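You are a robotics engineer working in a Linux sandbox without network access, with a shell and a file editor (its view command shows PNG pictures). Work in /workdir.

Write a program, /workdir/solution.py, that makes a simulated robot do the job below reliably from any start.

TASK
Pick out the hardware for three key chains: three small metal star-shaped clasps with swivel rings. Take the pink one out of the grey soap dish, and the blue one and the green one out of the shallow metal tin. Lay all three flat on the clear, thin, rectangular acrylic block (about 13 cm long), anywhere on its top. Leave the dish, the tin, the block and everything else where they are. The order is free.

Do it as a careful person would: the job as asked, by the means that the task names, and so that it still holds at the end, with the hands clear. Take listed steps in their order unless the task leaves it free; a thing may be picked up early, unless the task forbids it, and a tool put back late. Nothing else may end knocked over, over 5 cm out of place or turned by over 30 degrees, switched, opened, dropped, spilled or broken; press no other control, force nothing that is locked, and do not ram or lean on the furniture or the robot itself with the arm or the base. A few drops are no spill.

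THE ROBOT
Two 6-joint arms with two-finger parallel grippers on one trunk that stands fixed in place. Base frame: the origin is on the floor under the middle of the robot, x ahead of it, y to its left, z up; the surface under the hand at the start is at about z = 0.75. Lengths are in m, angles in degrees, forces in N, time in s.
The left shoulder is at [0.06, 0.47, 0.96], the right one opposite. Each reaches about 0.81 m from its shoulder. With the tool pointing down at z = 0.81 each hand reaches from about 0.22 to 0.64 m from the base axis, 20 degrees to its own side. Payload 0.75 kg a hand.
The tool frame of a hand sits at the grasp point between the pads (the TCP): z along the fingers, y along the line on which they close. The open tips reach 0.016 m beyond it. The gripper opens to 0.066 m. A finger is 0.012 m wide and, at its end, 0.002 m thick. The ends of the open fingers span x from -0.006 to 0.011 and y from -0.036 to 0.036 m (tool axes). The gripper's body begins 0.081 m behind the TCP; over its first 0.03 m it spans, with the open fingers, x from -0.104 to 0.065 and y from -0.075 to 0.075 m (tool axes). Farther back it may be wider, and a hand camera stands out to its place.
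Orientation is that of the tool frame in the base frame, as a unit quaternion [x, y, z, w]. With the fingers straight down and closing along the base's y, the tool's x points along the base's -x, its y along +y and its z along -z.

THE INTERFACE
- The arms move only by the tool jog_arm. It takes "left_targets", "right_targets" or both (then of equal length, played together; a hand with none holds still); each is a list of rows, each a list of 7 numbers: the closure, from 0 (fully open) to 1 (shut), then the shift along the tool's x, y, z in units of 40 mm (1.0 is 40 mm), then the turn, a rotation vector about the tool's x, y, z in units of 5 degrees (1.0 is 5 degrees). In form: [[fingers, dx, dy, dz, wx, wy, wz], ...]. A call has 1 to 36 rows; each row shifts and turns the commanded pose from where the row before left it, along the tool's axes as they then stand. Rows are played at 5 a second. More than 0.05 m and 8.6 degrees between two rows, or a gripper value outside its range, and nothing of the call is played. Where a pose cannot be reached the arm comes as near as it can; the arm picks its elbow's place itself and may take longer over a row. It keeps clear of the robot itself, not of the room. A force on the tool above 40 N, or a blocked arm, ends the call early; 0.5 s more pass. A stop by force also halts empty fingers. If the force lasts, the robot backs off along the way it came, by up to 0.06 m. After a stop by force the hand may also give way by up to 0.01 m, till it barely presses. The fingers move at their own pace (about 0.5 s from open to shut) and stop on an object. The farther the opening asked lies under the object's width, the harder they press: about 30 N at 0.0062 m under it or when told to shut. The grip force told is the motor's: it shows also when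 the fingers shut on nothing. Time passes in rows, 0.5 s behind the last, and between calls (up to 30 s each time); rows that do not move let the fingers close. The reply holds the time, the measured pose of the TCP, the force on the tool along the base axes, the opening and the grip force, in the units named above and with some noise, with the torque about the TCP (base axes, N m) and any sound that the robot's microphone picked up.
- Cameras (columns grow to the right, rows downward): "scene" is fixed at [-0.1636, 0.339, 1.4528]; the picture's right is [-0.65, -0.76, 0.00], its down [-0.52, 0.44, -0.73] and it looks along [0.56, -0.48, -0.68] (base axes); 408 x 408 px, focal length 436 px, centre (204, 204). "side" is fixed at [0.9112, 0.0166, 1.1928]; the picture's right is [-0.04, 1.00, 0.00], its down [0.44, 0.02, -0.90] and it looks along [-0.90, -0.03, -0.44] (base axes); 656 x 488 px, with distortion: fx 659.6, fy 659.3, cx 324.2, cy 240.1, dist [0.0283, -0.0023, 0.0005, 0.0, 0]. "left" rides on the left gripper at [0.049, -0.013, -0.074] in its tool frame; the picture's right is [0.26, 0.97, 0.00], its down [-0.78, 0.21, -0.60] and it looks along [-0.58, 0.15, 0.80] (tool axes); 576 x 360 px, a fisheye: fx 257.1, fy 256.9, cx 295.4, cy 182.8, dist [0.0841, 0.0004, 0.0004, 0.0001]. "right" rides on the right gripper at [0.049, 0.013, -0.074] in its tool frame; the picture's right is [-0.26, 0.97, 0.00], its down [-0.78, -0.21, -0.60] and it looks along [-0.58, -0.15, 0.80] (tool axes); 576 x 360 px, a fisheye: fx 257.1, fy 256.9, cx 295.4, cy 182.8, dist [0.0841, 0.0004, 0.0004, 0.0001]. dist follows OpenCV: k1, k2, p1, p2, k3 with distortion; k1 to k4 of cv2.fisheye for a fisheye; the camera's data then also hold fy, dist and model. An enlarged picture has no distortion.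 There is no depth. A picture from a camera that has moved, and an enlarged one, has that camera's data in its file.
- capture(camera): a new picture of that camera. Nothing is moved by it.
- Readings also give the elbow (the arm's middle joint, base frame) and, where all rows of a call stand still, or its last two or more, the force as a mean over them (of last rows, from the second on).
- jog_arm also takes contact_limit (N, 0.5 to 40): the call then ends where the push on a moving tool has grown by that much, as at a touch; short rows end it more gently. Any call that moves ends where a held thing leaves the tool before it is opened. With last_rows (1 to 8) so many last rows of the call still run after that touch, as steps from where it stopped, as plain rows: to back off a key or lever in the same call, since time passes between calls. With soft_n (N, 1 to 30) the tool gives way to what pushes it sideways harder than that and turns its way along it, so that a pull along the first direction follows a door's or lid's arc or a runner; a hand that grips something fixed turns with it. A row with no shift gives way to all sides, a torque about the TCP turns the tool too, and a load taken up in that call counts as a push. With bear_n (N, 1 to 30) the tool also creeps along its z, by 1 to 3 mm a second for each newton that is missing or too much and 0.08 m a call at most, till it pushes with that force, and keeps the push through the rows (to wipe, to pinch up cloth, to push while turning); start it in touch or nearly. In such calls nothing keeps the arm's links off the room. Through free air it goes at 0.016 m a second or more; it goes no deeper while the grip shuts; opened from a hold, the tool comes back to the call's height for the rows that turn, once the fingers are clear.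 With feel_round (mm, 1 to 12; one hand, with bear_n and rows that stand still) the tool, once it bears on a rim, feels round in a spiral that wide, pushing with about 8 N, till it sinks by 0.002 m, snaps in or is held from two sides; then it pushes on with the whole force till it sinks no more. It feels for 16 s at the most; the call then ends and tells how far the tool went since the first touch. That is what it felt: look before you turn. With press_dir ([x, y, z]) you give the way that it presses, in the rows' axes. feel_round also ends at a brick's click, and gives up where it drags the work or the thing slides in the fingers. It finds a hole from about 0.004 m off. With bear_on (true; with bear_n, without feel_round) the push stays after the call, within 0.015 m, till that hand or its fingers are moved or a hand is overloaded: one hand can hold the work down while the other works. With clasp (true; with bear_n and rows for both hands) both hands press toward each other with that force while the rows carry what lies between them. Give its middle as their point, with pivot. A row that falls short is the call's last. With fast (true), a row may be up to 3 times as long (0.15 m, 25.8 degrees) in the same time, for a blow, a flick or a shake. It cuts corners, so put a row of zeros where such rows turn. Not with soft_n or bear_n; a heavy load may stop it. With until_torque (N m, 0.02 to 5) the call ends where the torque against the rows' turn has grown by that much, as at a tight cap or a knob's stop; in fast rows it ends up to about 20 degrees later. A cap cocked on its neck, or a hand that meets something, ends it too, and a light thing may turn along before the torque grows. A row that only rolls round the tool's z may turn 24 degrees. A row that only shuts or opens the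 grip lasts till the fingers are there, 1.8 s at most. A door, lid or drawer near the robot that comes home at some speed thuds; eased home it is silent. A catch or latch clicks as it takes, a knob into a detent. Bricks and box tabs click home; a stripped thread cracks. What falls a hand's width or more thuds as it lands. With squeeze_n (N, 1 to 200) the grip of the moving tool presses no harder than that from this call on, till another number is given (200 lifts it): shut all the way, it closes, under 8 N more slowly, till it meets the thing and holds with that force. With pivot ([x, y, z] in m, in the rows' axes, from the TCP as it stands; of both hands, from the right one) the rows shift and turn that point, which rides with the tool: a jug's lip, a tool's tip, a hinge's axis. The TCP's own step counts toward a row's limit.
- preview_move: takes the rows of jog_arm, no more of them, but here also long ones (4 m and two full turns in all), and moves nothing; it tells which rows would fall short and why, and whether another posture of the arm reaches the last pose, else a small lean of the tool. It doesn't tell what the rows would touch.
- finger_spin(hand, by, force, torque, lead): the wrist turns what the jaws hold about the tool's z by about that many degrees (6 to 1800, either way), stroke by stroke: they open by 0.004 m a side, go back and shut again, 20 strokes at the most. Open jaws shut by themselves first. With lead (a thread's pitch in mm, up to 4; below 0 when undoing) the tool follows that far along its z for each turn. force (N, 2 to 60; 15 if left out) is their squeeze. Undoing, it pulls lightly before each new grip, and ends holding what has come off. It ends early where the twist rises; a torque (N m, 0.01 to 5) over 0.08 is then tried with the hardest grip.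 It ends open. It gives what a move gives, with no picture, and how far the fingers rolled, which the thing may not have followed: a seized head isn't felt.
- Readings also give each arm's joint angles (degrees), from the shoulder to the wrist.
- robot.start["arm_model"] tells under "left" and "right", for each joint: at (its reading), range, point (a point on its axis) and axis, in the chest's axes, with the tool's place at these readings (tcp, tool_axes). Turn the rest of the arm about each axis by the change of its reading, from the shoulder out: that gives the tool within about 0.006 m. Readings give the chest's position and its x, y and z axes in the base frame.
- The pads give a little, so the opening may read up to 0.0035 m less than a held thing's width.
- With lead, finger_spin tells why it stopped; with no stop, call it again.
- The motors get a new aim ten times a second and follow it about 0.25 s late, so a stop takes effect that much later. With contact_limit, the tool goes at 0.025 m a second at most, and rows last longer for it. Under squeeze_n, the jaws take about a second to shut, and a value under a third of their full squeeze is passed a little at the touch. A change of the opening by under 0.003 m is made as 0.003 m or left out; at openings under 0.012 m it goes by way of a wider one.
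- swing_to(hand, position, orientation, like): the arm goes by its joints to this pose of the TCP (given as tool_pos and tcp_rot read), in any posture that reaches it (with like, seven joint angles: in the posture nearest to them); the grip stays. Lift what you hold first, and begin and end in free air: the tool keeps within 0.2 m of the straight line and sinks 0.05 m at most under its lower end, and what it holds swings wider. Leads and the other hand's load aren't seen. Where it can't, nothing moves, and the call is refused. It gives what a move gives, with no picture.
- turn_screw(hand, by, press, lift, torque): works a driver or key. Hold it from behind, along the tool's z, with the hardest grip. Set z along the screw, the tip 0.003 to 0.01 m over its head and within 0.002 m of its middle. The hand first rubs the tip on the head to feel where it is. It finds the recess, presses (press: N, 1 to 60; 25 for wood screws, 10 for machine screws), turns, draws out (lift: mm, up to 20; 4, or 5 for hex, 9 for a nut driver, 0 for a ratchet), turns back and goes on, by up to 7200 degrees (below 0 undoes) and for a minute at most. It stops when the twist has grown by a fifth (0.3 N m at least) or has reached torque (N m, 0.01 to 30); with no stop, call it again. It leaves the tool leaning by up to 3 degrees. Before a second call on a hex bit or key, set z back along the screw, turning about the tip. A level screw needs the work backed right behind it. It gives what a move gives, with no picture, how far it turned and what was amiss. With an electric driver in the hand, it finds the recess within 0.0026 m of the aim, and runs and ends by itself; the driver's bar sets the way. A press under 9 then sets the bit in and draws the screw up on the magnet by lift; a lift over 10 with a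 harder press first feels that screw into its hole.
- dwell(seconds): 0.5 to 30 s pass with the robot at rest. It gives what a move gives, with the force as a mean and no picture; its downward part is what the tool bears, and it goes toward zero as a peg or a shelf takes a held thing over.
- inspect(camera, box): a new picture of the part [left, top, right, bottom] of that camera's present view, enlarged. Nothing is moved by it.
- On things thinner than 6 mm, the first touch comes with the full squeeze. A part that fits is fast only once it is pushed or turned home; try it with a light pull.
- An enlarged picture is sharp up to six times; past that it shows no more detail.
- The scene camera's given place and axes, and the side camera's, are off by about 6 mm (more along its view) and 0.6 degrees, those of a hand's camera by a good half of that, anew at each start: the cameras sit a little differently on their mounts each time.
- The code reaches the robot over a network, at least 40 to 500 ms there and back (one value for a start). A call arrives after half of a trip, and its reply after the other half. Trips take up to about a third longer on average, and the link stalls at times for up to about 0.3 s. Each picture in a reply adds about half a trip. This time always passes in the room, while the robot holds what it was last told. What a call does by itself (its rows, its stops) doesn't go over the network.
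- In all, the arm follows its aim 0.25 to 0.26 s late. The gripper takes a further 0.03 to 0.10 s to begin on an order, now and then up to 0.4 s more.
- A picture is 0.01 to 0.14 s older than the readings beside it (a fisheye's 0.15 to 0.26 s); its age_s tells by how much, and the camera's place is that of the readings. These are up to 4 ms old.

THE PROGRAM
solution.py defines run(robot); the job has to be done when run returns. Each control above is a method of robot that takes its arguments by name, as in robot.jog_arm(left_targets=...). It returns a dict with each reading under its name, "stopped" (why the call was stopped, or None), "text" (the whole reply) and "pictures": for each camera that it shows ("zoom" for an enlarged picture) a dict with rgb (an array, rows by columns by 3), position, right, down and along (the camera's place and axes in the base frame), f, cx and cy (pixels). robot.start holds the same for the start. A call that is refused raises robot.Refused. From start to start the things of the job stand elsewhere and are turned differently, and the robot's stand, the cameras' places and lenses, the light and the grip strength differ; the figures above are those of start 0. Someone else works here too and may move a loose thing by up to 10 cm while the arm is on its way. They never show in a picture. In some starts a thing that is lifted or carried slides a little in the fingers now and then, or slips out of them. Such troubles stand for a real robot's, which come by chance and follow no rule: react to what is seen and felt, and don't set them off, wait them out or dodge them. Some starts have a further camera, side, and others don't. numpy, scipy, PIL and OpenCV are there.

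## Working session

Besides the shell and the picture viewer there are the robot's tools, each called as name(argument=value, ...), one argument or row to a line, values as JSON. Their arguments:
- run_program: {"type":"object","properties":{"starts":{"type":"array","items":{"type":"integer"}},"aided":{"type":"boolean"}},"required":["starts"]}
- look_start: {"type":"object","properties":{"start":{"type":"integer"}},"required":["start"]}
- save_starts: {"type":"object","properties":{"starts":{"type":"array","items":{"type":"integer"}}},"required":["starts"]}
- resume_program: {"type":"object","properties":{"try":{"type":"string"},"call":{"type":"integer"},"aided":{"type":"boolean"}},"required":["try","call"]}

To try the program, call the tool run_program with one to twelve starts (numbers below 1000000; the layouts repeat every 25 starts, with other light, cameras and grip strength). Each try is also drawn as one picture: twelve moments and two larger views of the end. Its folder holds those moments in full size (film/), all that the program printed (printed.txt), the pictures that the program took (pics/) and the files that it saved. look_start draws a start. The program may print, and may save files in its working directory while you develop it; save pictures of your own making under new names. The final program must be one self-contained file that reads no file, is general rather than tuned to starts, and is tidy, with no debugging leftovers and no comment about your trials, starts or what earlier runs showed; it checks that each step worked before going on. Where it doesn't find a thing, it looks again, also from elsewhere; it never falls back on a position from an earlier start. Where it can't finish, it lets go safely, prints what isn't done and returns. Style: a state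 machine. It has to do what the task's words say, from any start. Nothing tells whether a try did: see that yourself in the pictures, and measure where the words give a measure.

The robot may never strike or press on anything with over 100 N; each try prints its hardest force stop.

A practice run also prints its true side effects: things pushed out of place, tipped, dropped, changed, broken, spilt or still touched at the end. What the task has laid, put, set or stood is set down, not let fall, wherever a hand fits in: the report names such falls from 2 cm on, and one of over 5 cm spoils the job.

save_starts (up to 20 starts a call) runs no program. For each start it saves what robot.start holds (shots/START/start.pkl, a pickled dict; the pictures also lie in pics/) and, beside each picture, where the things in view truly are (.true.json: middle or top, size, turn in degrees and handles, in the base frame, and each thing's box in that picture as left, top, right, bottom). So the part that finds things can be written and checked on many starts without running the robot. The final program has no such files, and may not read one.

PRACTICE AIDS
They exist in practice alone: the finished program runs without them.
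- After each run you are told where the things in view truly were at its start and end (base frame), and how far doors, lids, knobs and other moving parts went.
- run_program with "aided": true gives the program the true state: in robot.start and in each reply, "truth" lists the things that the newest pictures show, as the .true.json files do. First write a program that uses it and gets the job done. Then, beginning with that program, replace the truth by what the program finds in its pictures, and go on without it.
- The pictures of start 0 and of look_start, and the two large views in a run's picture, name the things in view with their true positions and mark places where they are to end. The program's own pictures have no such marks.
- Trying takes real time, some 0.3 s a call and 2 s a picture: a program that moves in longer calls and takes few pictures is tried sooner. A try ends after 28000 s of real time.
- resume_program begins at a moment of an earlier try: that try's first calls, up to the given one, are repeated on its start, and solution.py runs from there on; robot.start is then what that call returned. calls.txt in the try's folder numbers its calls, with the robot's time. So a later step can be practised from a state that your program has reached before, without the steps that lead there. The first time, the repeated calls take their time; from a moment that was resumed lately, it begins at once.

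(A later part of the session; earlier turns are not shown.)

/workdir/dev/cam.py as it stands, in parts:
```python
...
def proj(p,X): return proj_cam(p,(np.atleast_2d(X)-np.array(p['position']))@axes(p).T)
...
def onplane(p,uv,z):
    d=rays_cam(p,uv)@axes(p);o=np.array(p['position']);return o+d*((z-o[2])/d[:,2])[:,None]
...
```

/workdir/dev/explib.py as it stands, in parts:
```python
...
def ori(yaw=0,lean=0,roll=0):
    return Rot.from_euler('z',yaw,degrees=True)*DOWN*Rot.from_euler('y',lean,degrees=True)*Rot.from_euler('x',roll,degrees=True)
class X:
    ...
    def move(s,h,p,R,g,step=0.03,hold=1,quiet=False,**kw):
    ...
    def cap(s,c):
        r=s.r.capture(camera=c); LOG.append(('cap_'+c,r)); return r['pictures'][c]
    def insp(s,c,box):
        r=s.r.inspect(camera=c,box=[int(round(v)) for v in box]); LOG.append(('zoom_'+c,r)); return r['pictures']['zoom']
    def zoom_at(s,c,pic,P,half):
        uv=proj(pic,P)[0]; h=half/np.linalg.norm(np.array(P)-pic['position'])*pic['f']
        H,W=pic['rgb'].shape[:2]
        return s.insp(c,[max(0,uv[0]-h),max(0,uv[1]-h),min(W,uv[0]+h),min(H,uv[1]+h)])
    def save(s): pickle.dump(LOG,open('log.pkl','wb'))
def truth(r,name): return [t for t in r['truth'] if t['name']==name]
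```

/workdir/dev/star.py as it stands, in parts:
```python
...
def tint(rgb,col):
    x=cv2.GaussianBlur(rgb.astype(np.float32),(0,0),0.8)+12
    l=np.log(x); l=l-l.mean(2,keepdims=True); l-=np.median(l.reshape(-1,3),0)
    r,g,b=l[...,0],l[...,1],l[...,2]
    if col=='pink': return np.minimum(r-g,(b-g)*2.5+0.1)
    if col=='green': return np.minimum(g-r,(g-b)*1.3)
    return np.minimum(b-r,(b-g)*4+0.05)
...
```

View /workdir/dev/a.png

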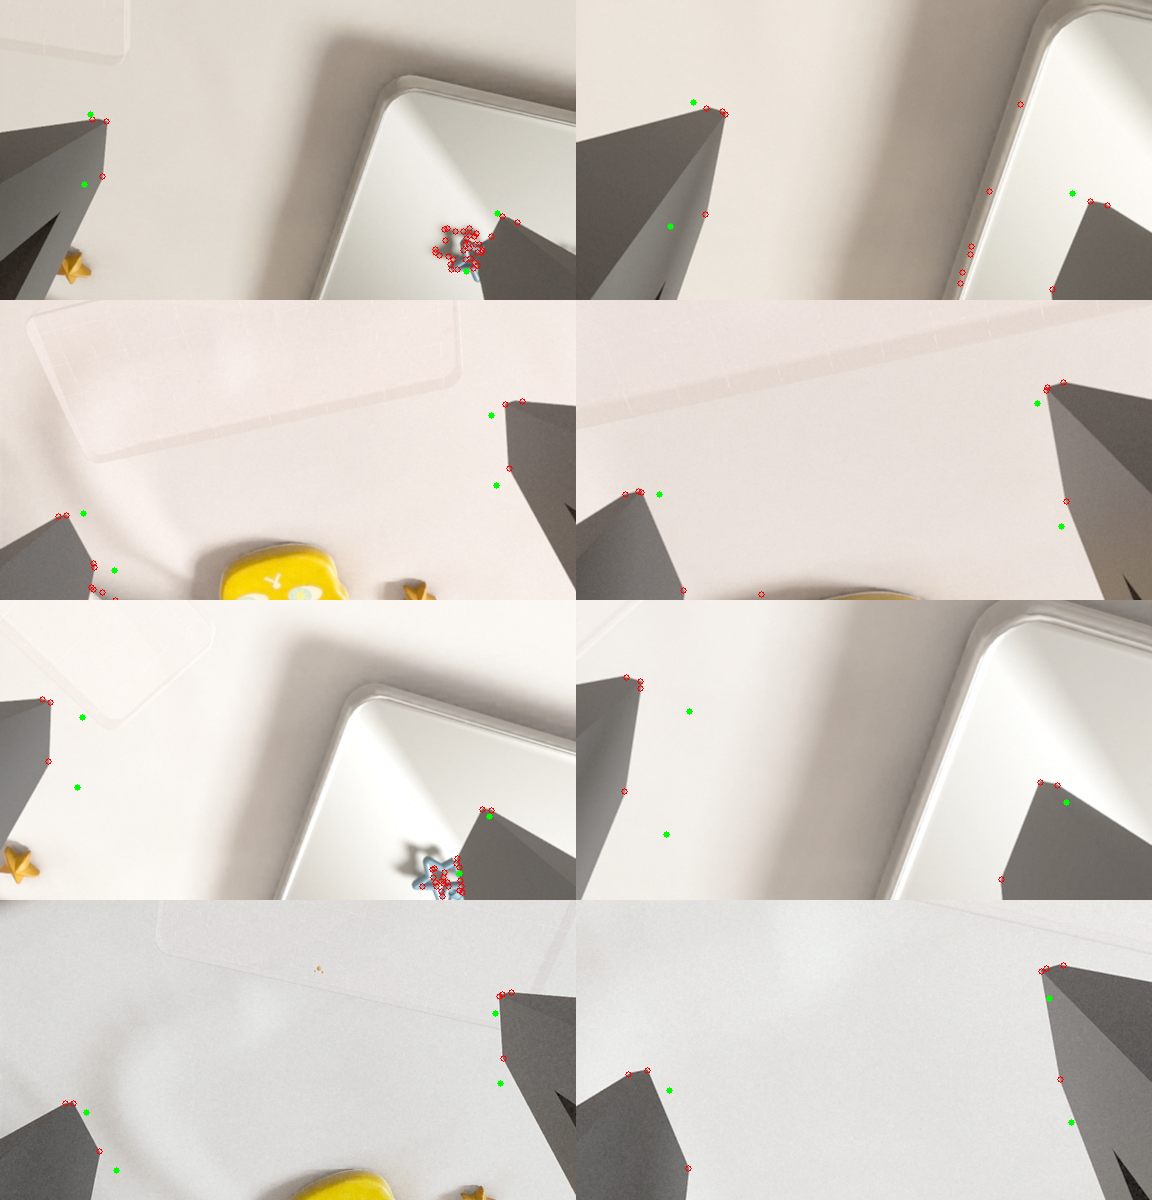

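```bash
cd /workdir; cat > dev/exp3.py <<'E'
def run(robot):
    x=X(robot)
    T=truth(robot.start,'star key clasp'); T.sort(key=lambda t:t['centre'][1])
    B=np.array(truth(robot.start,'acrylic block')[0]['top'])
    for h,P,half in (('left',np.array(T[1]['centre'])+[0,0.025,0],0.055),('right',np.array(T[0]['centre'])+[0,-0.005,0],0.04)):
        sg=1 if h=='left' else -1
        x.cap(h); x.insp(h,[190,60,400,200])
        for yaw,lean in ((0,0),(-70*sg,-10)):
            R=ori(yaw,lean)
            for d in ((-.02,0,.12),(-.02,.05,.12),(-.02,-.05,.12),(-.07,0,.12),(-.04,0,.06),(0,0,.06),(0,0,.03)):
                p=P+ori(yaw).apply([-d[0],d[1],-d[2]])
                x.move(h,p,R,0,hold=3,quiet=True)
                pic=x.cap(h)
                x.zoom_at(h,pic,P,half)
            x.move(h,P+[0,0,.1],R,0,quiet=True)
        for yaw,lean,d in ((0,0,(-.04,.06*sg,.16)),(0,0,(-.06,.0,.12)),(-65*sg,-10,(-.02,.06*sg,.1)),(-65*sg,-10,(-.02,.03*sg,.05))):
            x.move(h,B+d,ori(yaw,lean),0,hold=3)
            pic=x.cap(h)
            x.zoom_at(h,pic,B,0.085)
        x.move(h,B+[0,.06*sg,.14],ori(-65*sg),0)
        x.move(h,[0.33,0.25*sg,0.95],ori(0),0,hold=2)
    x.save()
E
cat dev/cam.py dev/explib.py dev/exp3.py > solution.py
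```

```text
(no output)
```

run_program(
  starts=[3,10,5],
  aided=true,
)

```text
start 3: the program ran to its end; ended at 104 s after 120 calls; force stops 0; side effects: none; picture: runs/005_start3/film.png
truly, at the start (base frame, m): star key clasp middle [0.338, -0.219, 0.761], turned -95.0 degrees; acrylic block top [0.29, -0.023, 0.759], turned 56.0 degrees; star key clasp middle [0.371, 0.146, 0.756], turned -90.0 degrees; star key clasp middle [0.37, 0.196, 0.756], turned -90.0 degrees; green swivel ring middle [0.383, 0.173, 0.756], turned to 0.0 degrees (shut 0.0, open 360.0); blue swivel ring middle [0.377, 0.158, 0.756], turned to -0.0 degrees (shut 0.0, open 360.0); green clasp gate middle [0.363, 0.187, 0.756], turned to -0.0 degrees (shut 0.0, open 28.0); blue clasp gate middle [0.365, 0.151, 0.756], turned to -0.0 degrees (shut 0.0, open 28.0); small baking tin middle [0.37, 0.17, 0.757], turned -90.0 degrees; thick paintbrush middle [0.481, -0.033, 0.845], turned 124.0 degrees; bottle cap middle [0.562, 0.096, 0.841], turned -43.0 degrees; paper cup middle [0.552, 0.168, 0.806], turned -90.0 degrees; medium paintbrush middle [0.487, -0.018, 0.832], turned 127.0 degrees; thin paintbrush middle [0.485, -0.007, 0.826], turned 154.0 degrees; paper rinse cup middle [0.469, -0.009, 0.806], turned -90.0 degrees; bear key charm middle [0.396, -0.067, 0.754], turned -90.0 degrees
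truly, at the end (base frame, m): star key clasp middle [0.338, -0.219, 0.761], turned -95.0 degrees; acrylic block top [0.29, -0.023, 0.759], turned 56.0 degrees; star key clasp middle [0.371, 0.146, 0.756], turned -90.0 degrees; star key clasp middle [0.37, 0.196, 0.756], turned -90.0 degrees; pink swivel ring middle [0.348, -0.242, 0.761], turned to 2.8 degrees (shut 0.0, open 360.0); soap dish middle [0.34, -0.22, 0.762], turned 0.0 degrees; green clasp gate middle [0.363, 0.187, 0.756], turned to -0.0 degrees (shut 0.0, open 28.0); green swivel ring middle [0.383, 0.173, 0.756], turned to 0.0 degrees (shut 0.0, open 360.0); small baking tin middle [0.37, 0.17, 0.757], turned -90.0 degrees; blue swivel ring middle [0.377, 0.158, 0.756], turned to -0.0 degrees (shut 0.0, open 360.0); blue clasp gate middle [0.365, 0.151, 0.756], turned to -0.0 degrees (shut 0.0, open 28.0); clay cat charm middle [0.41, -0.14, 0.757], turned -90.0 degrees; yellow swivel ring middle [0.405, -0.117, 0.752], turned to -0.0 degrees (shut -100.0, open 100.0); unpainted bear middle [0.321, 0.41, 0.754], turned -75.0 degrees; bear key charm middle [0.396, -0.067, 0.754], turned -90.0 degrees; paper cup middle [0.552, 0.168, 0.806], turned -90.0 degrees
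truly, parts that move: green swivel ring turns from 0 (shut) to 360 (open) degrees: 0 at the start, 0 to 0 on the way, 0 at the end; blue swivel ring turns from 0 (shut) to 360 (open) degrees: -0 at the start, -0 to -0 on the way, -0 at the end; green clasp gate turns from 0 (shut) to 28 (open) degrees: -0 at the start, -0 to -0 on the way, -0 at the end; blue clasp gate turns from 0 (shut) to 28 (open) degrees: -0 at the start, -0 to -0 on the way, -0 at the end; pliers handle turns from 0 (shut) to 34 (open) degrees: -0 at the start, -0 to -0 on the way, -0 at the end; yellow swivel ring turns from -100 (shut) to 100 (open) degrees: -0 at the start, -0 to -0 on the way, -0 at the end; pink clasp gate turns from 0 (shut) to 28 (open) degrees: -0 at the start, -0 to -0 on the way, -0 at the end; chain link turns from -100 (shut) to 100 (open) degrees: -0.1 at the start, -0.1 to -0.1 on the way, -0.1 at the end
move left [0.25  0.037 0.919] err mm [2.5 1.6 3.7] rot [-0.11 -0.46 -0.11] [-5.7, 16.3, -2.7] 0.0659 0.0 None
move left [ 0.23  -0.023  0.879] err mm [2.5 3.  2.6] rot [ 0.   -0.46 -0.11] [-5.4, 19.9, -1.6] 0.0659 0.1 None
move left [0.27  0.037 0.859] err mm [ -1.    1.1 -10.4] rot [1.51 0.08 0.19] [6.3, -16.4, -4.4] 0.0659 0.0 None
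move left [0.27  0.007 0.809] err mm [0.7 6.2 2.5] rot [ 0.44 -0.35 -0.04] [-4.9, 14.1, 3.8] 0.0659 0.0 None
move left [0.29  0.037 0.899] err mm [ -3.2   4.7 -21.4] rot [ 2.08  0.71 -0.25] [-1.7, -0.1, -10.6] 0.0659 0.1 None
move left [0.33 0.25 0.95] err mm [ 2.  -1.8 -2.7] rot [ 0.23  0.34 -0.11] [11.1, -9.7, -3.0] 0.0659 0.1 None
move right [ 0.25  -0.083  0.919] err mm [ 1.4 -0.7  5. ] rot [ 0.46 -0.46  0.11] [-6.8, -13.7, -2.7] 0.0659 0.0 None
move right [ 0.23  -0.023  0.879] err mm [ 0.1 -1.4  5.8] rot [ 0.11 -0.34  0.  ] [-5.1, -16.2, 0.1] 0.0659 0.1 None
move right [ 0.27  -0.083  0.859] err mm [-1.6 -1.1 -8.7] rot [-1.12  0.7   0.19] [7.0, 14.6, -4.3] 0.0659 0.1 None
move right [ 0.27  -0.053  0.809] err mm [ 1.4 -4.2  3.3] rot [ 0.08  0.13 -0.06] [-4.9, -11.4, 4.0] 0.0659 0.0 None
move right [ 0.29  -0.083  0.899] err mm [ -1.6  -1.4 -12.1] rot [-1.2   0.6  -0.07] [-1.0, -1.4, -7.9] 0.0659 0.0 None
move right [ 0.33 -0.25  0.95] err mm [ 1.4  2.5 -2.4] rot [-0.11  0.69  0.23] [11.0, 10.2, -1.6] 0.0659 0.0 None

start 10: the program ran to its end; ended at 109 s after 120 calls; force stops 0; side effects: none; picture: runs/005_start10/film.png
truly, at the start (base frame, m): star key clasp middle [0.338, -0.219, 0.761], turned -95.0 degrees; acrylic block top [0.303, -0.079, 0.759], turned 93.0 degrees; star key clasp middle [0.371, 0.146, 0.756], turned -90.0 degrees; star key clasp middle [0.37, 0.196, 0.756], turned -90.0 degrees; green swivel ring middle [0.383, 0.173, 0.756], turned to 0.0 degrees (shut 0.0, open 360.0); blue swivel ring middle [0.377, 0.158, 0.756], turned to -0.0 degrees (shut 0.0, open 360.0); blue clasp gate middle [0.365, 0.151, 0.756], turned to -0.0 degrees (shut 0.0, open 28.0); green clasp gate middle [0.363, 0.187, 0.756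], turned to -0.0 degrees (shut 0.0, open 28.0); small baking tin middle [0.37, 0.17, 0.757], turned -90.0 degrees; bottle cap middle [0.562, 0.096, 0.841], turned -43.0 degrees; paper cup middle [0.552, 0.168, 0.806], turned -90.0 degrees; thin paintbrush middle [0.485, -0.006, 0.826], turned 154.0 degrees; medium paintbrush middle [0.487, -0.017, 0.832], turned 127.0 degrees; thick paintbrush middle [0.481, -0.033, 0.845], turned 124.0 degrees; paper rinse cup middle [0.469, -0.008, 0.806], turned -90.0 degrees; crumpled tissue middle [0.493, 0.061, 0.757]
truly, at the end (base frame, m): star key clasp middle [0.338, -0.219, 0.761], turned -95.0 degrees; acrylic block top [0.303, -0.079, 0.759], turned 93.0 degrees; star key clasp middle [0.371, 0.146, 0.756], turned -90.0 degrees; star key clasp middle [0.37, 0.196, 0.756], turned -90.0 degrees; pink swivel ring middle [0.348, -0.242, 0.761], turned to 2.8 degrees (shut 0.0, open 360.0); soap dish middle [0.34, -0.22, 0.762], turned 0.0 degrees; clay cat charm middle [0.41, -0.14, 0.757], turned -90.0 degrees; charm clasp middle [0.407, -0.137, 0.752], turned to 0.0 degrees (shut 0.0, open 360.0); yellow swivel ring middle [0.405, -0.117, 0.752], turned to -0.0 degrees (shut -100.0, open 100.0); green clasp gate middle [0.363, 0.187, 0.756], turned to -0.0 degrees (shut 0.0, open 28.0); unpainted bear middle [0.321, 0.41, 0.754], turned -75.0 degrees; acrylic block middle [0.303, -0.079, 0.754], turned 93.0 degrees; paper cup middle [0.552, 0.168, 0.806], turned -90.0 degrees; green swivel ring middle [0.383, 0.173, 0.756], turned to 0.0 degrees (shut 0.0, open 360.0); small baking tin middle [0.37, 0.17, 0.757], turned -90.0 degrees; blue swivel ring middle [0.377, 0.158, 0.756], turned to -0.0 degrees (shut 0.0,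 open 360.0)
truly, parts that move: green swivel ring turns from 0 (shut) to 360 (open) degrees: 0 at the start, 0 to 0 on the way, 0 at the end; blue swivel ring turns from 0 (shut) to 360 (open) degrees: -0 at the start, -0 to -0 on the way, -0 at the end; blue clasp gate turns from 0 (shut) to 28 (open) degrees: -0 at the start, -0 to -0 on the way, -0 at the end; green clasp gate turns from 0 (shut) to 28 (open) degrees: -0 at the start, -0 to -0 on the way, -0 at the end; pliers handle turns from 0 (shut) to 34 (open) degrees: -0 at the start, -0 to -0 on the way, -0 at the end; yellow swivel ring turns from -100 (shut) to 100 (open) degrees: -0 at the start, -0 to -0 on the way, -0 at the end; chain link turns from -100 (shut) to 100 (open) degrees: -0 at the start, -0 to -0 on the way, -0 at the end; pink clasp gate turns from 0 (shut) to 28 (open) degrees: -0 at the start, -0 to -0 on the way, -0 at the end
move left [ 0.263 -0.019  0.919] err mm [19.  30.5 -8.1] rot [ -0.8   -1.95 -11.02] [-8.2, 19.0, -3.0] 0.0659 0.0 None
move left [ 0.243 -0.079  0.879] err mm [37.1 87.3 29.3] rot [ -0.69  -1.95 -10.91] [-8.9, 18.6, -2.9] 0.0659 0.0 None
move left [ 0.283 -0.019  0.859] err mm [45.5 77.4 17.3] rot [  0.34  -0.65 -10.75] [11.3, -15.1, -2.1] 0.0659 0.0 None
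move left [ 0.283 -0.049  0.809] err mm [41.9 80.8 31.5] rot [ -0.48  -1.5  -10.77] [-7.6, 14.5, 2.4] 0.0659 0.0 None
move left [ 0.303 -0.019  0.899] err mm [41.7 76.2 13.3] rot [  0.55  -0.21 -10.62] [-1.5, 0.8, -9.6] 0.0659 0.1 None
move left [0.33 0.25 0.95] err mm [94.6 65.  18.5] rot [ -0.8   -0.57 -11.25] [14.7, -6.2, -0.8] 0.0659 0.0 None
move right [ 0.263 -0.139  0.919] err mm [-0.7 -0.9  3. ] rot [ 0.23 -0.34  0.  ] [-7.2, -12.2, -2.4] 0.0659 0.1 None
move right [ 0.243 -0.079  0.879] err mm [-0.5 -4.1  4.2] rot [-0.11 -0.23  0.  ] [-5.9, -14.0, 0.7] 0.0659 0.0 None
move right [ 0.283 -0.139  0.859] err mm [-1.2  1.2 -5.4] rot [-0.67  0.46 -0.06] [5.9, 10.5, -4.4] 0.0659 0.2 None
move right [ 0.283 -0.109  0.809] err mm [-3.3 -1.3  3.4] rot [ 0.02 -0.18 -0.19] [-5.7, -12.0, 4.2] 0.0659 0.0 None
move right [ 0.303 -0.139  0.899] err mm [-4.8 -1.1 -8.8] rot [-1.35  1.05 -0.16] [-1.3, 0.0, -8.5] 0.0659 0.0 None
move right [ 0.33 -0.25  0.95] err mm [ 0.3  2.2 -3.8] rot [0.   0.57 0.34] [10.7, 10.4, -1.8] 0.0659 0.0 None

start 5: the program ran to its end; ended at 118 s after 120 calls; force stops 1, the hardest at 40 N; side effects: none; picture: runs/005_start5/film.png
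truly, at the start (base frame, m): star key clasp middle [0.288, -0.169, 0.761], turned -95.0 degrees; acrylic block top [0.238, -0.034, 0.759], turned 92.0 degrees; star key clasp middle [0.321, 0.196, 0.756], turned -90.0 degrees; star key clasp middle [0.32, 0.246, 0.756], turned -90.0 degrees; bottle cap middle [0.512, 0.146, 0.841], turned -43.0 degrees; paper cup middle [0.502, 0.218, 0.806], turned -90.0 degrees; green swivel ring middle [0.333, 0.223, 0.756], turned to 0.0 degrees (shut 0.0, open 360.0); green clasp gate middle [0.313, 0.237, 0.756], turned to -0.0 degrees (shut 0.0, open 28.0); blue swivel ring middle [0.327, 0.208, 0.756], turned to -0.0 degrees (shut 0.0, open 360.0); small baking tin middle [0.32, 0.22, 0.757], turned -90.0 degrees; blue clasp gate middle [0.315, 0.201, 0.756], turned to -0.0 degrees (shut 0.0, open 28.0); paint bottle middle [0.512, 0.146, 0.796], turned -43.0 degrees; thick paintbrush middle [0.431, 0.017, 0.845], turned 124.0 degrees; thin paintbrush middle [0.435, 0.044, 0.826], turned 154.0 degrees; jewellery pliers middle [0.471, 0.124, 0.754], turned -90.0 degrees; crumpled tissue middle [0.443, 0.111, 0.757]
truly, at the end (base frame, m): star key clasp middle [0.288, -0.169, 0.761], turned -95.0 degrees; acrylic block top [0.238, -0.034, 0.759], turned 92.0 degrees; star key clasp middle [0.321, 0.196, 0.756], turned -90.0 degrees; star key clasp middle [0.32, 0.246, 0.756], turned -90.0 degrees; pink swivel ring middle [0.298, -0.192, 0.761], turned to 2.8 degrees (shut 0.0, open 360.0); green clasp gate middle [0.313, 0.237, 0.756], turned to -0.0 degrees (shut 0.0, open 28.0); green swivel ring middle [0.333, 0.223, 0.756], turned to 0.0 degrees (shut 0.0, open 360.0); pink clasp gate middle [0.281, -0.176,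 0.762], turned to -0.0 degrees (shut 0.0, open 28.0); small baking tin middle [0.32, 0.22, 0.757], turned -90.0 degrees; blue swivel ring middle [0.327, 0.208, 0.756], turned to -0.0 degrees (shut 0.0, open 360.0); blue clasp gate middle [0.315, 0.201, 0.756], turned to -0.0 degrees (shut 0.0, open 28.0); soap dish middle [0.29, -0.17, 0.762], turned 0.0 degrees; clay cat charm middle [0.36, -0.09, 0.757], turned -90.0 degrees; paper cup middle [0.502, 0.218, 0.806], turned -90.0 degrees; ink pad lid middle [0.518, -0.34, 0.763], turned to -0.0 degrees (shut 0.0, open 170.0); bottle cap middle [0.512, 0.146, 0.841], turned -43.0 degrees
truly, parts that move: green swivel ring turns from 0 (shut) to 360 (open) degrees: 0 at the start, 0 to 0 on the way, 0 at the end; green clasp gate turns from 0 (shut) to 28 (open) degrees: -0 at the start, -0 to -0 on the way, -0 at the end; blue swivel ring turns from 0 (shut) to 360 (open) degrees: -0 at the start, -0 to -0 on the way, -0 at the end; blue clasp gate turns from 0 (shut) to 28 (open) degrees: -0 at the start, -0 to -0 on the way, -0 at the end; pliers handle turns from 0 (shut) to 34 (open) degrees: -0 at the start, -0 to -0 on the way, -0 at the end; yellow swivel ring turns from -100 (shut) to 100 (open) degrees: -0 at the start, -0 to -0 on the way, -0 at the end; pink clasp gate turns from 0 (shut) to 28 (open) degrees: -0 at the start, -0 to -0 on the way, -0 at the end; pink swivel ring turns from 0 (shut) to 360 (open) degrees: 2.8 at the start, 2.8 to 2.8 on the way, 2.8 at the end
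move left [0.198 0.026 0.919] err mm [ 1.5  2.3 -1. ] rot [ 0.34 -0.46 -0.11] [-5.1, 16.2, -2.6] 0.066 0.0 None
move left [ 0.178 -0.034  0.879] err mm [29.1 13.8 10.4] rot [-0.11 -1.26 10.67] [5.3, -17.1, 1.0] 0.066 0.1 stopped in row 5 (left hand): the force on the tool passed its limit at 40 N (the readings are from after the stop) (hand on the other arm); the commanded pose is now the measured one
move left [0.218 0.026 0.859] err mm [16.6 21.6  8.8] rot [ 0.35 -0.71 10.55] [4.8, -16.6, -3.6] 0.066 0.1 None
move left [ 0.218 -0.004  0.809] err mm [24.5 22.6 21.5] rot [-0.8  -0.79 10.61] [-4.9, 12.9, 3.0] 0.066 0.0 None
move left [0.238 0.026 0.899] err mm [11.  28.8 -2.1] rot [ 1.72 -0.28  9.46] [-3.5, 2.8, -13.9] 0.066 0.1 None
move left [0.33 0.25 0.95] err mm [-25.4  37.5  12.1] rot [-1.26 -0.46 10.21] [10.4, -8.4, -0.5] 0.066 0.1 None
move right [ 0.198 -0.094  0.919] err mm [ 13.2 -21.3   3.1] rot [-2.52 -0.92 -0.8 ] [-4.6, -14.9, -3.4] 0.066 0.0 None
move right [ 0.178 -0.034  0.879] err mm [ 14.8 -24.1  -0.6] rot [-2.98 -0.8  -0.8 ] [-4.4, -16.2, 0.2] 0.066 0.2 None
move right [ 0.218 -0.094  0.859] err mm [ 12.5 -23.   -6. ] rot [-3.71 -0.2  -1.02] [6.4, 14.6, -3.5] 0.066 0.0 None
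move right [ 0.218 -0.064  0.809] err mm [ 12.8 -29.5   4.3] rot [-2.79 -0.56 -1.11] [-4.2, -11.7, 4.5] 0.066 0.2 None
move right [ 0.238 -0.094  0.899] err mm [  9.2 -26.1  -7.9] rot [-4.1   0.24 -1.09] [-1.8, -1.9, -9.2] 0.066 0.0 None
move right [ 0.33 -0.25  0.95] err mm [  9.5 -19.    5.3] rot [-2.75  0.34 -0.46] [11.7, 9.6, -0.3] 0.066 0.0 None
```

```bash
cd /workdir; python3 - <<'E'
import pickle
L=pickle.load(open('runs/005_start10/log.pkl','rb'))
for i,(tag,r) in enumerate(L):
    if tag=='move_left':
        extra=[l for l in r['text'].split('\n') if not any(l.startswith(k) for k in ('clock','left_','right_','chest'))]
        print(i,r['left_tool_pos'],r['left_joint angles'],r['stopped'],extra)
print([k for k in r])
E
```

```text
3 [0.3542, 0.1711, 0.882] [45.4, 18.9, 0.0, 99.4, 0.1, 61.1, 45.3] None ["left joints allow a turn about the tool's z of: [220.0, -130.0]"]
6 [0.3505, 0.2202, 0.8707] [40.6, 15.1, 0.0, 108.0, 0.1, 58.1, 40.4] None ["left joints allow a turn about the tool's z of: [210.0, -130.0]"]
9 [0.3509, 0.122, 0.8792] [50.0, 25.1, 0.0, 90.0, 0.1, 64.7, 49.8] None ["left joints allow a turn about the tool's z of: [220.0, -120.0]"]
12 [0.3005, 0.1699, 0.8695] [51.3, 15.5, 0.0, 107.7, 0.1, 58.0, 51.0] None ["left joints allow a turn about the tool's z of: [220.0, -120.0]"]
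15 [0.3277, 0.1717, 0.8188] [48.1, 23.1, 0.0, 107.3, 0.1, 49.7, 47.9] None ["left joints allow a turn about the tool's z of: [220.0, -120.0]"]
18 [0.3694, 0.1709, 0.818] [44.0, 27.3, 0.0, 100.0, 0.1, 52.4, 43.8] None ["left joints allow a turn about the tool's z of: [220.0, -130.0]"]
21 [0.3716, 0.1689, 0.7906] [44.0, 30.9, 0.0, 99.9, 0.1, 48.8, 43.8] None ["left joints allow a turn about the tool's z of: [220.0, -130.0]"]
24 [0.3672, 0.1735, 0.8444] [43.9, 25.0, 0.0, 97.8, 0.1, 58.9, 43.7] None ["left joints allow a turn about the tool's z of: [220.0, -130.0]"]
25 [0.3637, 0.1895, 0.8693] [40.4, 15.4, 0.0, 108.5, 6.6, 48.5, -33.8] None ["left joints allow a turn about the tool's z of: [140.0, -210.0]"]
28 [0.4103, 0.2068, 0.8795] [34.2, 18.0, 0.0, 102.2, 7.6, 51.6, -40.2] None ["left joints allow a turn about the tool's z of: [130.0, -210.0]"]
31 [0.3164, 0.1724, 0.8706] [47.3, 11.7, 0.0, 113.7, 5.4, 46.5, -26.2] None ["left joints allow a turn about the tool's z of: [150.0, -200.0]"]
34 [0.3471, 0.2356, 0.8722] [36.2, 8.5, 0.0, 118.1, 7.8, 46.2, -39.0] None ["left joints allow a turn about the tool's z of: [130.0, -210.0]"]
37 [0.3569, 0.2103, 0.8212] [38.5, 18.0, 0.0, 116.2, 8.7, 37.5, -38.3] None ["left joints allow a turn about the tool's z of: [130.0, -210.0]"]
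40 [0.3704, 0.1716, 0.8193] [41.6, 23.0, 0.0, 108.0, 7.5, 40.0, -33.8] None ["left joints allow a turn about the tool's z of: [140.0, -210.0]"]
43 [0.3731, 0.1688, 0.7922] [41.7, 26.9, 0.0, 108.0, 8.1, 35.9, -34.4] None ["left joints allow a turn about the tool's z of: [140.0, -210.0]"]
46 [0.3666, 0.1747, 0.8454] [41.6, 20.1, 0.0, 106.3, 6.7, 46.6, -33.0] None ["left joints allow a turn about the tool's z of: [140.0, -200.0]"]
47 [0.282, 0.0115, 0.9109] [64.7, 32.6, 0.0, 71.0, -1.3, 74.8, 54.0] None ['left hand out of reach, approached as far as the arm can: row 8 (row 8: the arm would meet the other arm; short by 0.01 m and 3.0 degrees)', "left joints allow a turn about the tool's z of: [230.0, -120.0]"]
50 [0.2801, 0.0083, 0.9083] [65.0, 33.3, 0.0, 70.3, -1.3, 74.9, 54.3] None ['left hand out of reach, approached as far as the arm can: row 1 (row 1: the arm would meet the other arm; short by 0.02 m and 0.0 degrees)', "left joints allow a turn about the tool's z of: [230.0, -120.0]"]
53 [0.3285, 0.0584, 0.8763] [55.8, 26.5, 0.0, 88.9, 3.2, 55.1, -21.6] None ["left joints allow a turn about the tool's z of: [150.0, -190.0]"]
56 [0.3249, 0.0318, 0.8405] [58.0, 32.5, 0.0, 86.3, 2.7, 50.4, -19.4] None ["left joints allow a turn about the tool's z of: [150.0, -190.0]"]
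59 [0.3447, 0.0572, 0.9123] [55.6, 32.3, 0.0, 71.1, -0.6, 76.9, -19.9] None ["left joints allow a turn about the tool's z of: [150.0, -190.0]"]
60 [0.4246, 0.315, 0.9685] [22.7, 8.7, 0.0, 96.6, 0.7, 73.9, 11.3] None ["left joints allow a turn about the tool's z of: [180.0, -160.0]"]
['stopped', 'text', 'clock', 'left_tool_pos', 'left_tcp_rot', 'left_wrist_force', 'left_mean force', 'left_wrist_torque', 'left_width', 'left_grasp_force', 'left_joint angles', 'left_elbow', 'right_tool_pos', 'right_tcp_rot', 'right_wrist_force', 'right_mean force', 'right_wrist_torque', 'right_width', 'right_grasp_force', 'right_joint angles', 'right_elbow', "right joints allow a turn about the tool's z of", 'chest position', 'chest axes', 'truth', 'pictures']
```

```bash
cd /workdir; cat > dev/ba.py <<'E'
import sys; sys.path.insert(0,'/workdir/dev')
from cam import *
from scipy.optimize import least_squares
from scipy.sparse import lil_matrix
RES=0.001
def grid(c,hx=0.22,hy=0.28):
    xs=np.arange(c[0]+hx+.05,c[0]-hx+.05,-RES);ys=np.arange(c[1]+hy,c[1]-hy,-RES)
    return np.meshgrid(xs,ys,indexing='ij')
def orth(p,G,z=0.752):
    uv=proj(p,np.c_[G[0].ravel(),G[1].ravel(),np.full(G[0].size,z)]).astype(np.float32).reshape(*G[0].shape,2)
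    g=cv2.cvtColor(p['rgb'],cv2.COLOR_RGB2GRAY)
    return cv2.remap(g,uv[...,0],uv[...,1],cv2.INTER_CUBIC),uv
def analyse(views,c):
    P=[v[0] for v in views]
    mx=np.max([p['rgb'].mean(2) for p in P],0); free=cv2.erode((mx>95).astype(np.uint8),np.ones((9,9),np.uint8),borderValue=0)
    G=grid(c);O=[orth(p,G) for p in P]
    M=[cv2.erode(cv2.remap(free,o[1][...,0],o[1][...,1],cv2.INTER_NEAREST),np.ones((11,11),np.uint8)) for o in O]
    def norm(g):
        l=np.log(g.astype(np.float32)+8);l=l-cv2.GaussianBlur(l,(0,0),8);return np.clip(128+200*l,0,255).astype(np.uint8)
    I=[norm(o[0]) for o in O]
    pts=cv2.goodFeaturesToTrack(I[0],400,0.01,7,mask=M[0],blockSize=7)[:,0]
    obs=[]
    def at(uv,q): return np.c_[[cv2.remap(uv[...,k],q[:,:1].astype(np.float32),q[:,1:].astype(np.float32),cv2.INTER_LINEAR)[:,0] for k in(0,1)]].T
    U=[at(O[0][1],pts)];OK=[np.ones(len(pts),bool)]
    for j in range(1,len(P)):
        q,s,e=cv2.calcOpticalFlowPyrLK(I[0],I[j],pts,None,winSize=(17,17),maxLevel=3)
        b,s2,e=cv2.calcOpticalFlowPyrLK(I[j],I[0],q,None,winSize=(17,17),maxLevel=3)
        qi=np.clip(q.round().astype(int),0,np.array(I[0].shape[::-1])-1)
        OK.append((s[:,0]>0)&(np.linalg.norm(b-pts,axis=1)<.5)&(M[j][qi[:,1],qi[:,0]]>0)&(np.linalg.norm(q-pts,axis=1)<25));U.append(at(O[j][1],q))
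    OK=np.array(OK);U=np.array(U);k=OK.sum(0)>=3;OK=OK[:,k];U=U[:,k];n=k.sum()
    X0=onplane(P[0],U[0],0.752);nv=len(P)
    tcp=np.array([v[1] for v in views])
    def poses(x):
        return [(Rot.from_rotvec(x[:3]+x[3+6*j:6+6*j]),x[6+6*j:9+6*j]) for j in range(nv)]
    def res(x):
        X=x[3+6*nv:].reshape(-1,3);out=[]
        for j,(R,t) in enumerate(poses(x)):
            out.append((proj(P[j],R.inv().apply(X[OK[j]]-tcp[j]-t)+tcp[j])-U[j][OK[j]]).ravel()/0.3)
        d=x[3:3+6*nv].reshape(-1,6)
        return np.r_[np.concatenate(out),(d[:,:3]/np.radians(1)).ravel(),(d[:,3:]/0.002).ravel()]
    S=lil_matrix((2*OK.sum()+6*nv,3+6*nv+3*n));r=0
    for j in range(nv):
        for i in np.nonzero(OK[j])[0]:
            S[r:r+2,:3]=1;S[r:r+2,3+6*j:9+6*j]=1;S[r:r+2,3+6*nv+3*i:6+6*nv+3*i]=1;r+=2
    S[r:,3:3+6*nv]=1
    x=np.r_[np.zeros(3+6*nv),X0.ravel()]
    from scipy.optimize._numdiff import approx_derivative,group_columns
    gr=group_columns(S)
    for it in range(25):
        f=res(x);J=approx_derivative(res,x,method='2-point',abs_step=1e-7,sparsity=(S,gr)).toarray()
        w=1/(1+(f/(8 if it<5 else 1.5))**2);w[r:]=1
        H=J.T@(J*w[:,None]);x=x-np.linalg.solve(H+1e-6*np.diag(np.diag(H))+1e-3*np.eye(len(x)),J.T@(w*f))
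    f=res(x);X=x[3+6*nv:].reshape(-1,3)
    # plane
    A=np.c_[X[:,:2]-c[:2],np.ones(n)];best=(0,)
    rng=np.random.default_rng(0)
    for _ in range(3000):
        i=rng.choice(n,3,replace=False)
        try: co=np.linalg.solve(A[i],X[i,2])
        except: continue
        sc=np.exp(-((A@co-X[:,2])/.003)**2).sum()
        if sc>best[0]: best=(sc,co)
    co=best[1]
    for _ in range(10):
        w=np.exp(-((A@co-X[:,2])/.004)**2);co=np.linalg.lstsq(A*w[:,None],X[:,2]*w,rcond=None)[0]
    print('  n',n,'med',np.round(np.median(np.abs(f[:r]))*.3,2),'Rerr',np.round(np.degrees(x[:3]),2),'plane corr (rx,ry)',np.round(np.degrees([-co[1],co[0]]),2),'z',np.round(co[2],4),'inl',round(best[0]))
    for j,d in enumerate(x[3:3+6*nv].reshape(-1,6)): print('       ',OK[j].sum(),np.round(np.degrees(d[:3]),2),np.round(d[3:]*1000,1))
    return x
if __name__=='__main__':
  for run in sys.argv[1:]:
    L=pickle.load(open(run+'/log.pkl','rb'))
    T=sorted([t['centre'] for t in L[0][1]['truth'] if t['name']=='star key clasp'],key=lambda c:c[1])
    for h,c in(('left',np.array(T[1])),('right',np.array(T[0]))):
        V=[(r['pictures'][h],L[i-1][1][h+'_tool_pos']) for i,(tag,r) in enumerate(L) if tag=='cap_'+h and L[i-1][0]=='move_'+h]
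        for k in(0,7):
            print(run,h,k); analyse(V[k:k+7],c)
E
time python3 dev/ba.py runs/005_start3 runs/005_start10
```

```text
runs/005_start3 left 0
  n 72 med 0.15 Rerr [ 2.23 -2.5   1.28] plane corr (rx,ry) [-0.79  7.2 ] z 0.7641 inl 38
        72 [-0.08  1.48  0.08] [ 1.  -0.4  0.4]
        37 [0.02 1.63 0.03] [ 1.2 -1.   1.1]
        55 [-0.5   1.81 -0.1 ] [1.  1.2 1.3]
        49 [ 0.01 -0.18  0.1 ] [-0.8 -0.  -2.1]
        46 [ 0.15 -1.49 -0.05] [-0.7  0.  -1.7]
        41 [ 0.26 -0.93  0.03] [-1.1  0.   0.5]
        27 [ 0.14 -2.31 -0.09] [-0.6  0.3  0.4]
runs/005_start3 left 7
  n 84 med 0.12 Rerr [1.03 0.9  1.08] plane corr (rx,ry) [-0.15  0.27] z 0.7604 inl 37
        84 [ 0.09 -0.03  0.07] [ 0.2  0.5 -0.1]
        62 [ 0.19 -0.03  0.07] [-0.4 -0.1  0.9]
        54 [ 0.16 -0.1   0.09] [0.6 0.4 0.2]
        61 [ 0.01 -0.    0.02] [ 0.  -0.3  0.1]
        47 [-0.12  0.07 -0.05] [-0.2 -0.4 -0.2]
        57 [-0.14 -0.02 -0.08] [-0.1 -0.1 -0.6]
        38 [-0.2   0.1  -0.12] [-0.2 -0.1 -0.3]
runs/005_start3 right 0
  n 42 med 0.11 Rerr [ 2.43  3.65 -7.51] plane corr (rx,ry) [ 3.7  -1.97] z 0.7622 inl 16
        42 [0.98 0.11 0.37] [-0.7 -0.8  0.4]
        28 [0.55 0.58 0.43] [-0.1 -0.5  1.2]
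        18 [0.45 0.06 0.36] [ 0.6  2.2 -1.2]
        23 [0.32 0.2  0.03] [-0.8  0.6  0.6]
        23 [-0.38 -0.5  -0.28] [-0.1 -0.7 -0. ]
        19 [-1.41  0.24 -0.34] [ 1.5  0.4 -1.1]
        11 [-0.52 -0.69 -0.58] [-0.4 -1.3  0.2]
runs/005_start3 right 7
  n 111 med 0.11 Rerr [ 4.94  3.82 -6.9 ] plane corr (rx,ry) [0.65 2.52] z 0.7572 inl 50
        111 [0.23 0.33 0.28] [-0.3  0.5  0.2]
        68 [-0.11  0.77  0.21] [-0.7 -0.6  1.2]
        77 [0.58 0.05 0.56] [ 0.4  0.1 -0.4]
        87 [ 0.4  -0.03  0.13] [-0.2  1.  -0.5]
        59 [-0.35 -0.62 -0.45] [ 0.   0.2 -0.8]
        85 [-0.28 -0.06 -0.25] [ 0.3 -0.4  0.3]
        57 [-0.47 -0.45 -0.47] [ 0.5 -0.7 -0. ]
runs/005_start10 left 0
  n 49 med 0.14 Rerr [-1.81  0.29  2.35] plane corr (rx,ry) [-3.48  1.26] z 0.7562 inl 26
        49 [-0.59  0.33 -0.18] [-0.2  0.3 -0.1]
        20 [ 0.06 -0.47  0.28] [-0.4 -3.  -0.4]
        36 [-0.37  1.48 -0.23] [ 0.8 -0.4  1.8]
        25 [-0.13  0.3  -0.44] [-0.8  1.1 -0.1]
        28 [ 0.7  -0.3   0.02] [0.1 1.  0. ]
        23 [ 0.01 -0.74  0.09] [ 0.8  0.9 -2.1]
        20 [ 0.33 -0.6   0.46] [-0.3  0.2  0.8]
runs/005_start10 left 7
  n 125 med 0.14 Rerr [-3.34  0.38  2.74] plane corr (rx,ry) [ 0.42 -0.4 ] z 0.7571 inl 57
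        125 [-0.12  0.18 -0.17] [-0.1 -0.3 -0.2]
        70 [-0.3  -0.17 -0.41] [-0.1  0.1 -0.9]
        58 [-0.05  0.42 -0.18] [-1.  -0.2  0.5]
        90 [-0.05 -0.02 -0.11] [ 0.4  0.1 -0.1]
        80 [ 0.28 -0.19  0.4 ] [0.  0.1 0.4]
        103 [ 0.07 -0.05  0.18] [0.2 0.  0. ]
        61 [ 0.18 -0.18  0.28] [0.7 0.2 0.3]
runs/005_start10 right 0
  n 62 med 0.07 Rerr [-3.73 -0.25  0.67] plane corr (rx,ry) [ 2.95 -0.54] z 0.7602 inl 41
        62 [-0.29 -0.02 -0.23] [0.3 0.4 0. ]
        29 [ 0.16 -0.65 -0.28] [-0.2 -0.6 -0.2]
        45 [ 0.14  0.47 -0.05] [-0.6 -0.5  1.5]
        41 [-0.17 -0.28 -0.15] [ 0.9 -0.1 -0.3]
        36 [0.   0.06 0.18] [ 0.4  0.  -0.6]
        39 [0.09 0.04 0.39] [-1.  -0.5 -0.4]
        24 [0.06 0.38 0.14] [ 0.1  1.3 -0.1]
runs/005_start10 right 7
  n 95 med 0.1 Rerr [-3.74  0.49  0.7 ] plane corr (rx,ry) [2.28 1.1 ] z 0.7586 inl 51
        95 [-0.07 -0.07 -0.18] [ 0.2 -0.4  0.1]
        60 [-0.22 -0.37 -0.02] [ 1.5 -1.5  0.3]
        81 [ 0.07  0.16 -0.41] [-0.6  0.8  0.7]
        76 [ 0.04  0.16 -0.13] [-1.1  0.   0.4]
        52 [0.13 0.29 0.31] [-0.4  0.4  0.2]
        64 [ 0.03 -0.    0.09] [ 0.4  0.3 -0.9]
        36 [ 0.01 -0.18  0.34] [-0.   0.4 -0.7]
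real	0m11.023s
user	0m20.502s
sys	0m0.308s
```

```bash
cd /workdir; cat > dev/t2.py <<'E'
import sys; sys.path.insert(0,'/workdir/dev')
from star import *
rows=[]
for run in ('runs/005_start3','runs/005_start10','runs/005_start5'):
    L=pickle.load(open(run+'/log.pkl','rb'))
    Zl=[r['pictures']['zoom'] for tag,r in L if tag=='zoom_left'];Zr=[r['pictures']['zoom'] for tag,r in L if tag=='zoom_right']
    t=[]
    for p,col in((Zl[6],'green'),(Zl[6],'blue'),(Zr[6],'pink')):
        ti=tint(p['rgb'],col);ys,xs=np.nonzero(cv2.erode((ti>.15).astype(np.uint8),np.ones((3,3))));cx,cy=int(np.median(xs)),int(np.median(ys));h=100
        cx=np.clip(cx,h,576-h);cy=np.clip(cy,h,576-h)
        a=p['rgb'][cy-h:cy+h,cx-h:cx+h];b=cv2.cvtColor(np.clip(ti[cy-h:cy+h,cx-h:cx+h]*400+50,0,255).astype(np.uint8),cv2.COLOR_GRAY2RGB)
        t+=[a,b]
    rows.append(np.hstack(t))
cv2.imwrite('dev/a.png',cv2.resize(np.vstack(rows),None,fx=1.5,fy=1.5,interpolation=cv2.INTER_CUBIC)[...,::-1])
E
python3 dev/t2.py
```

```text
(no output)
```

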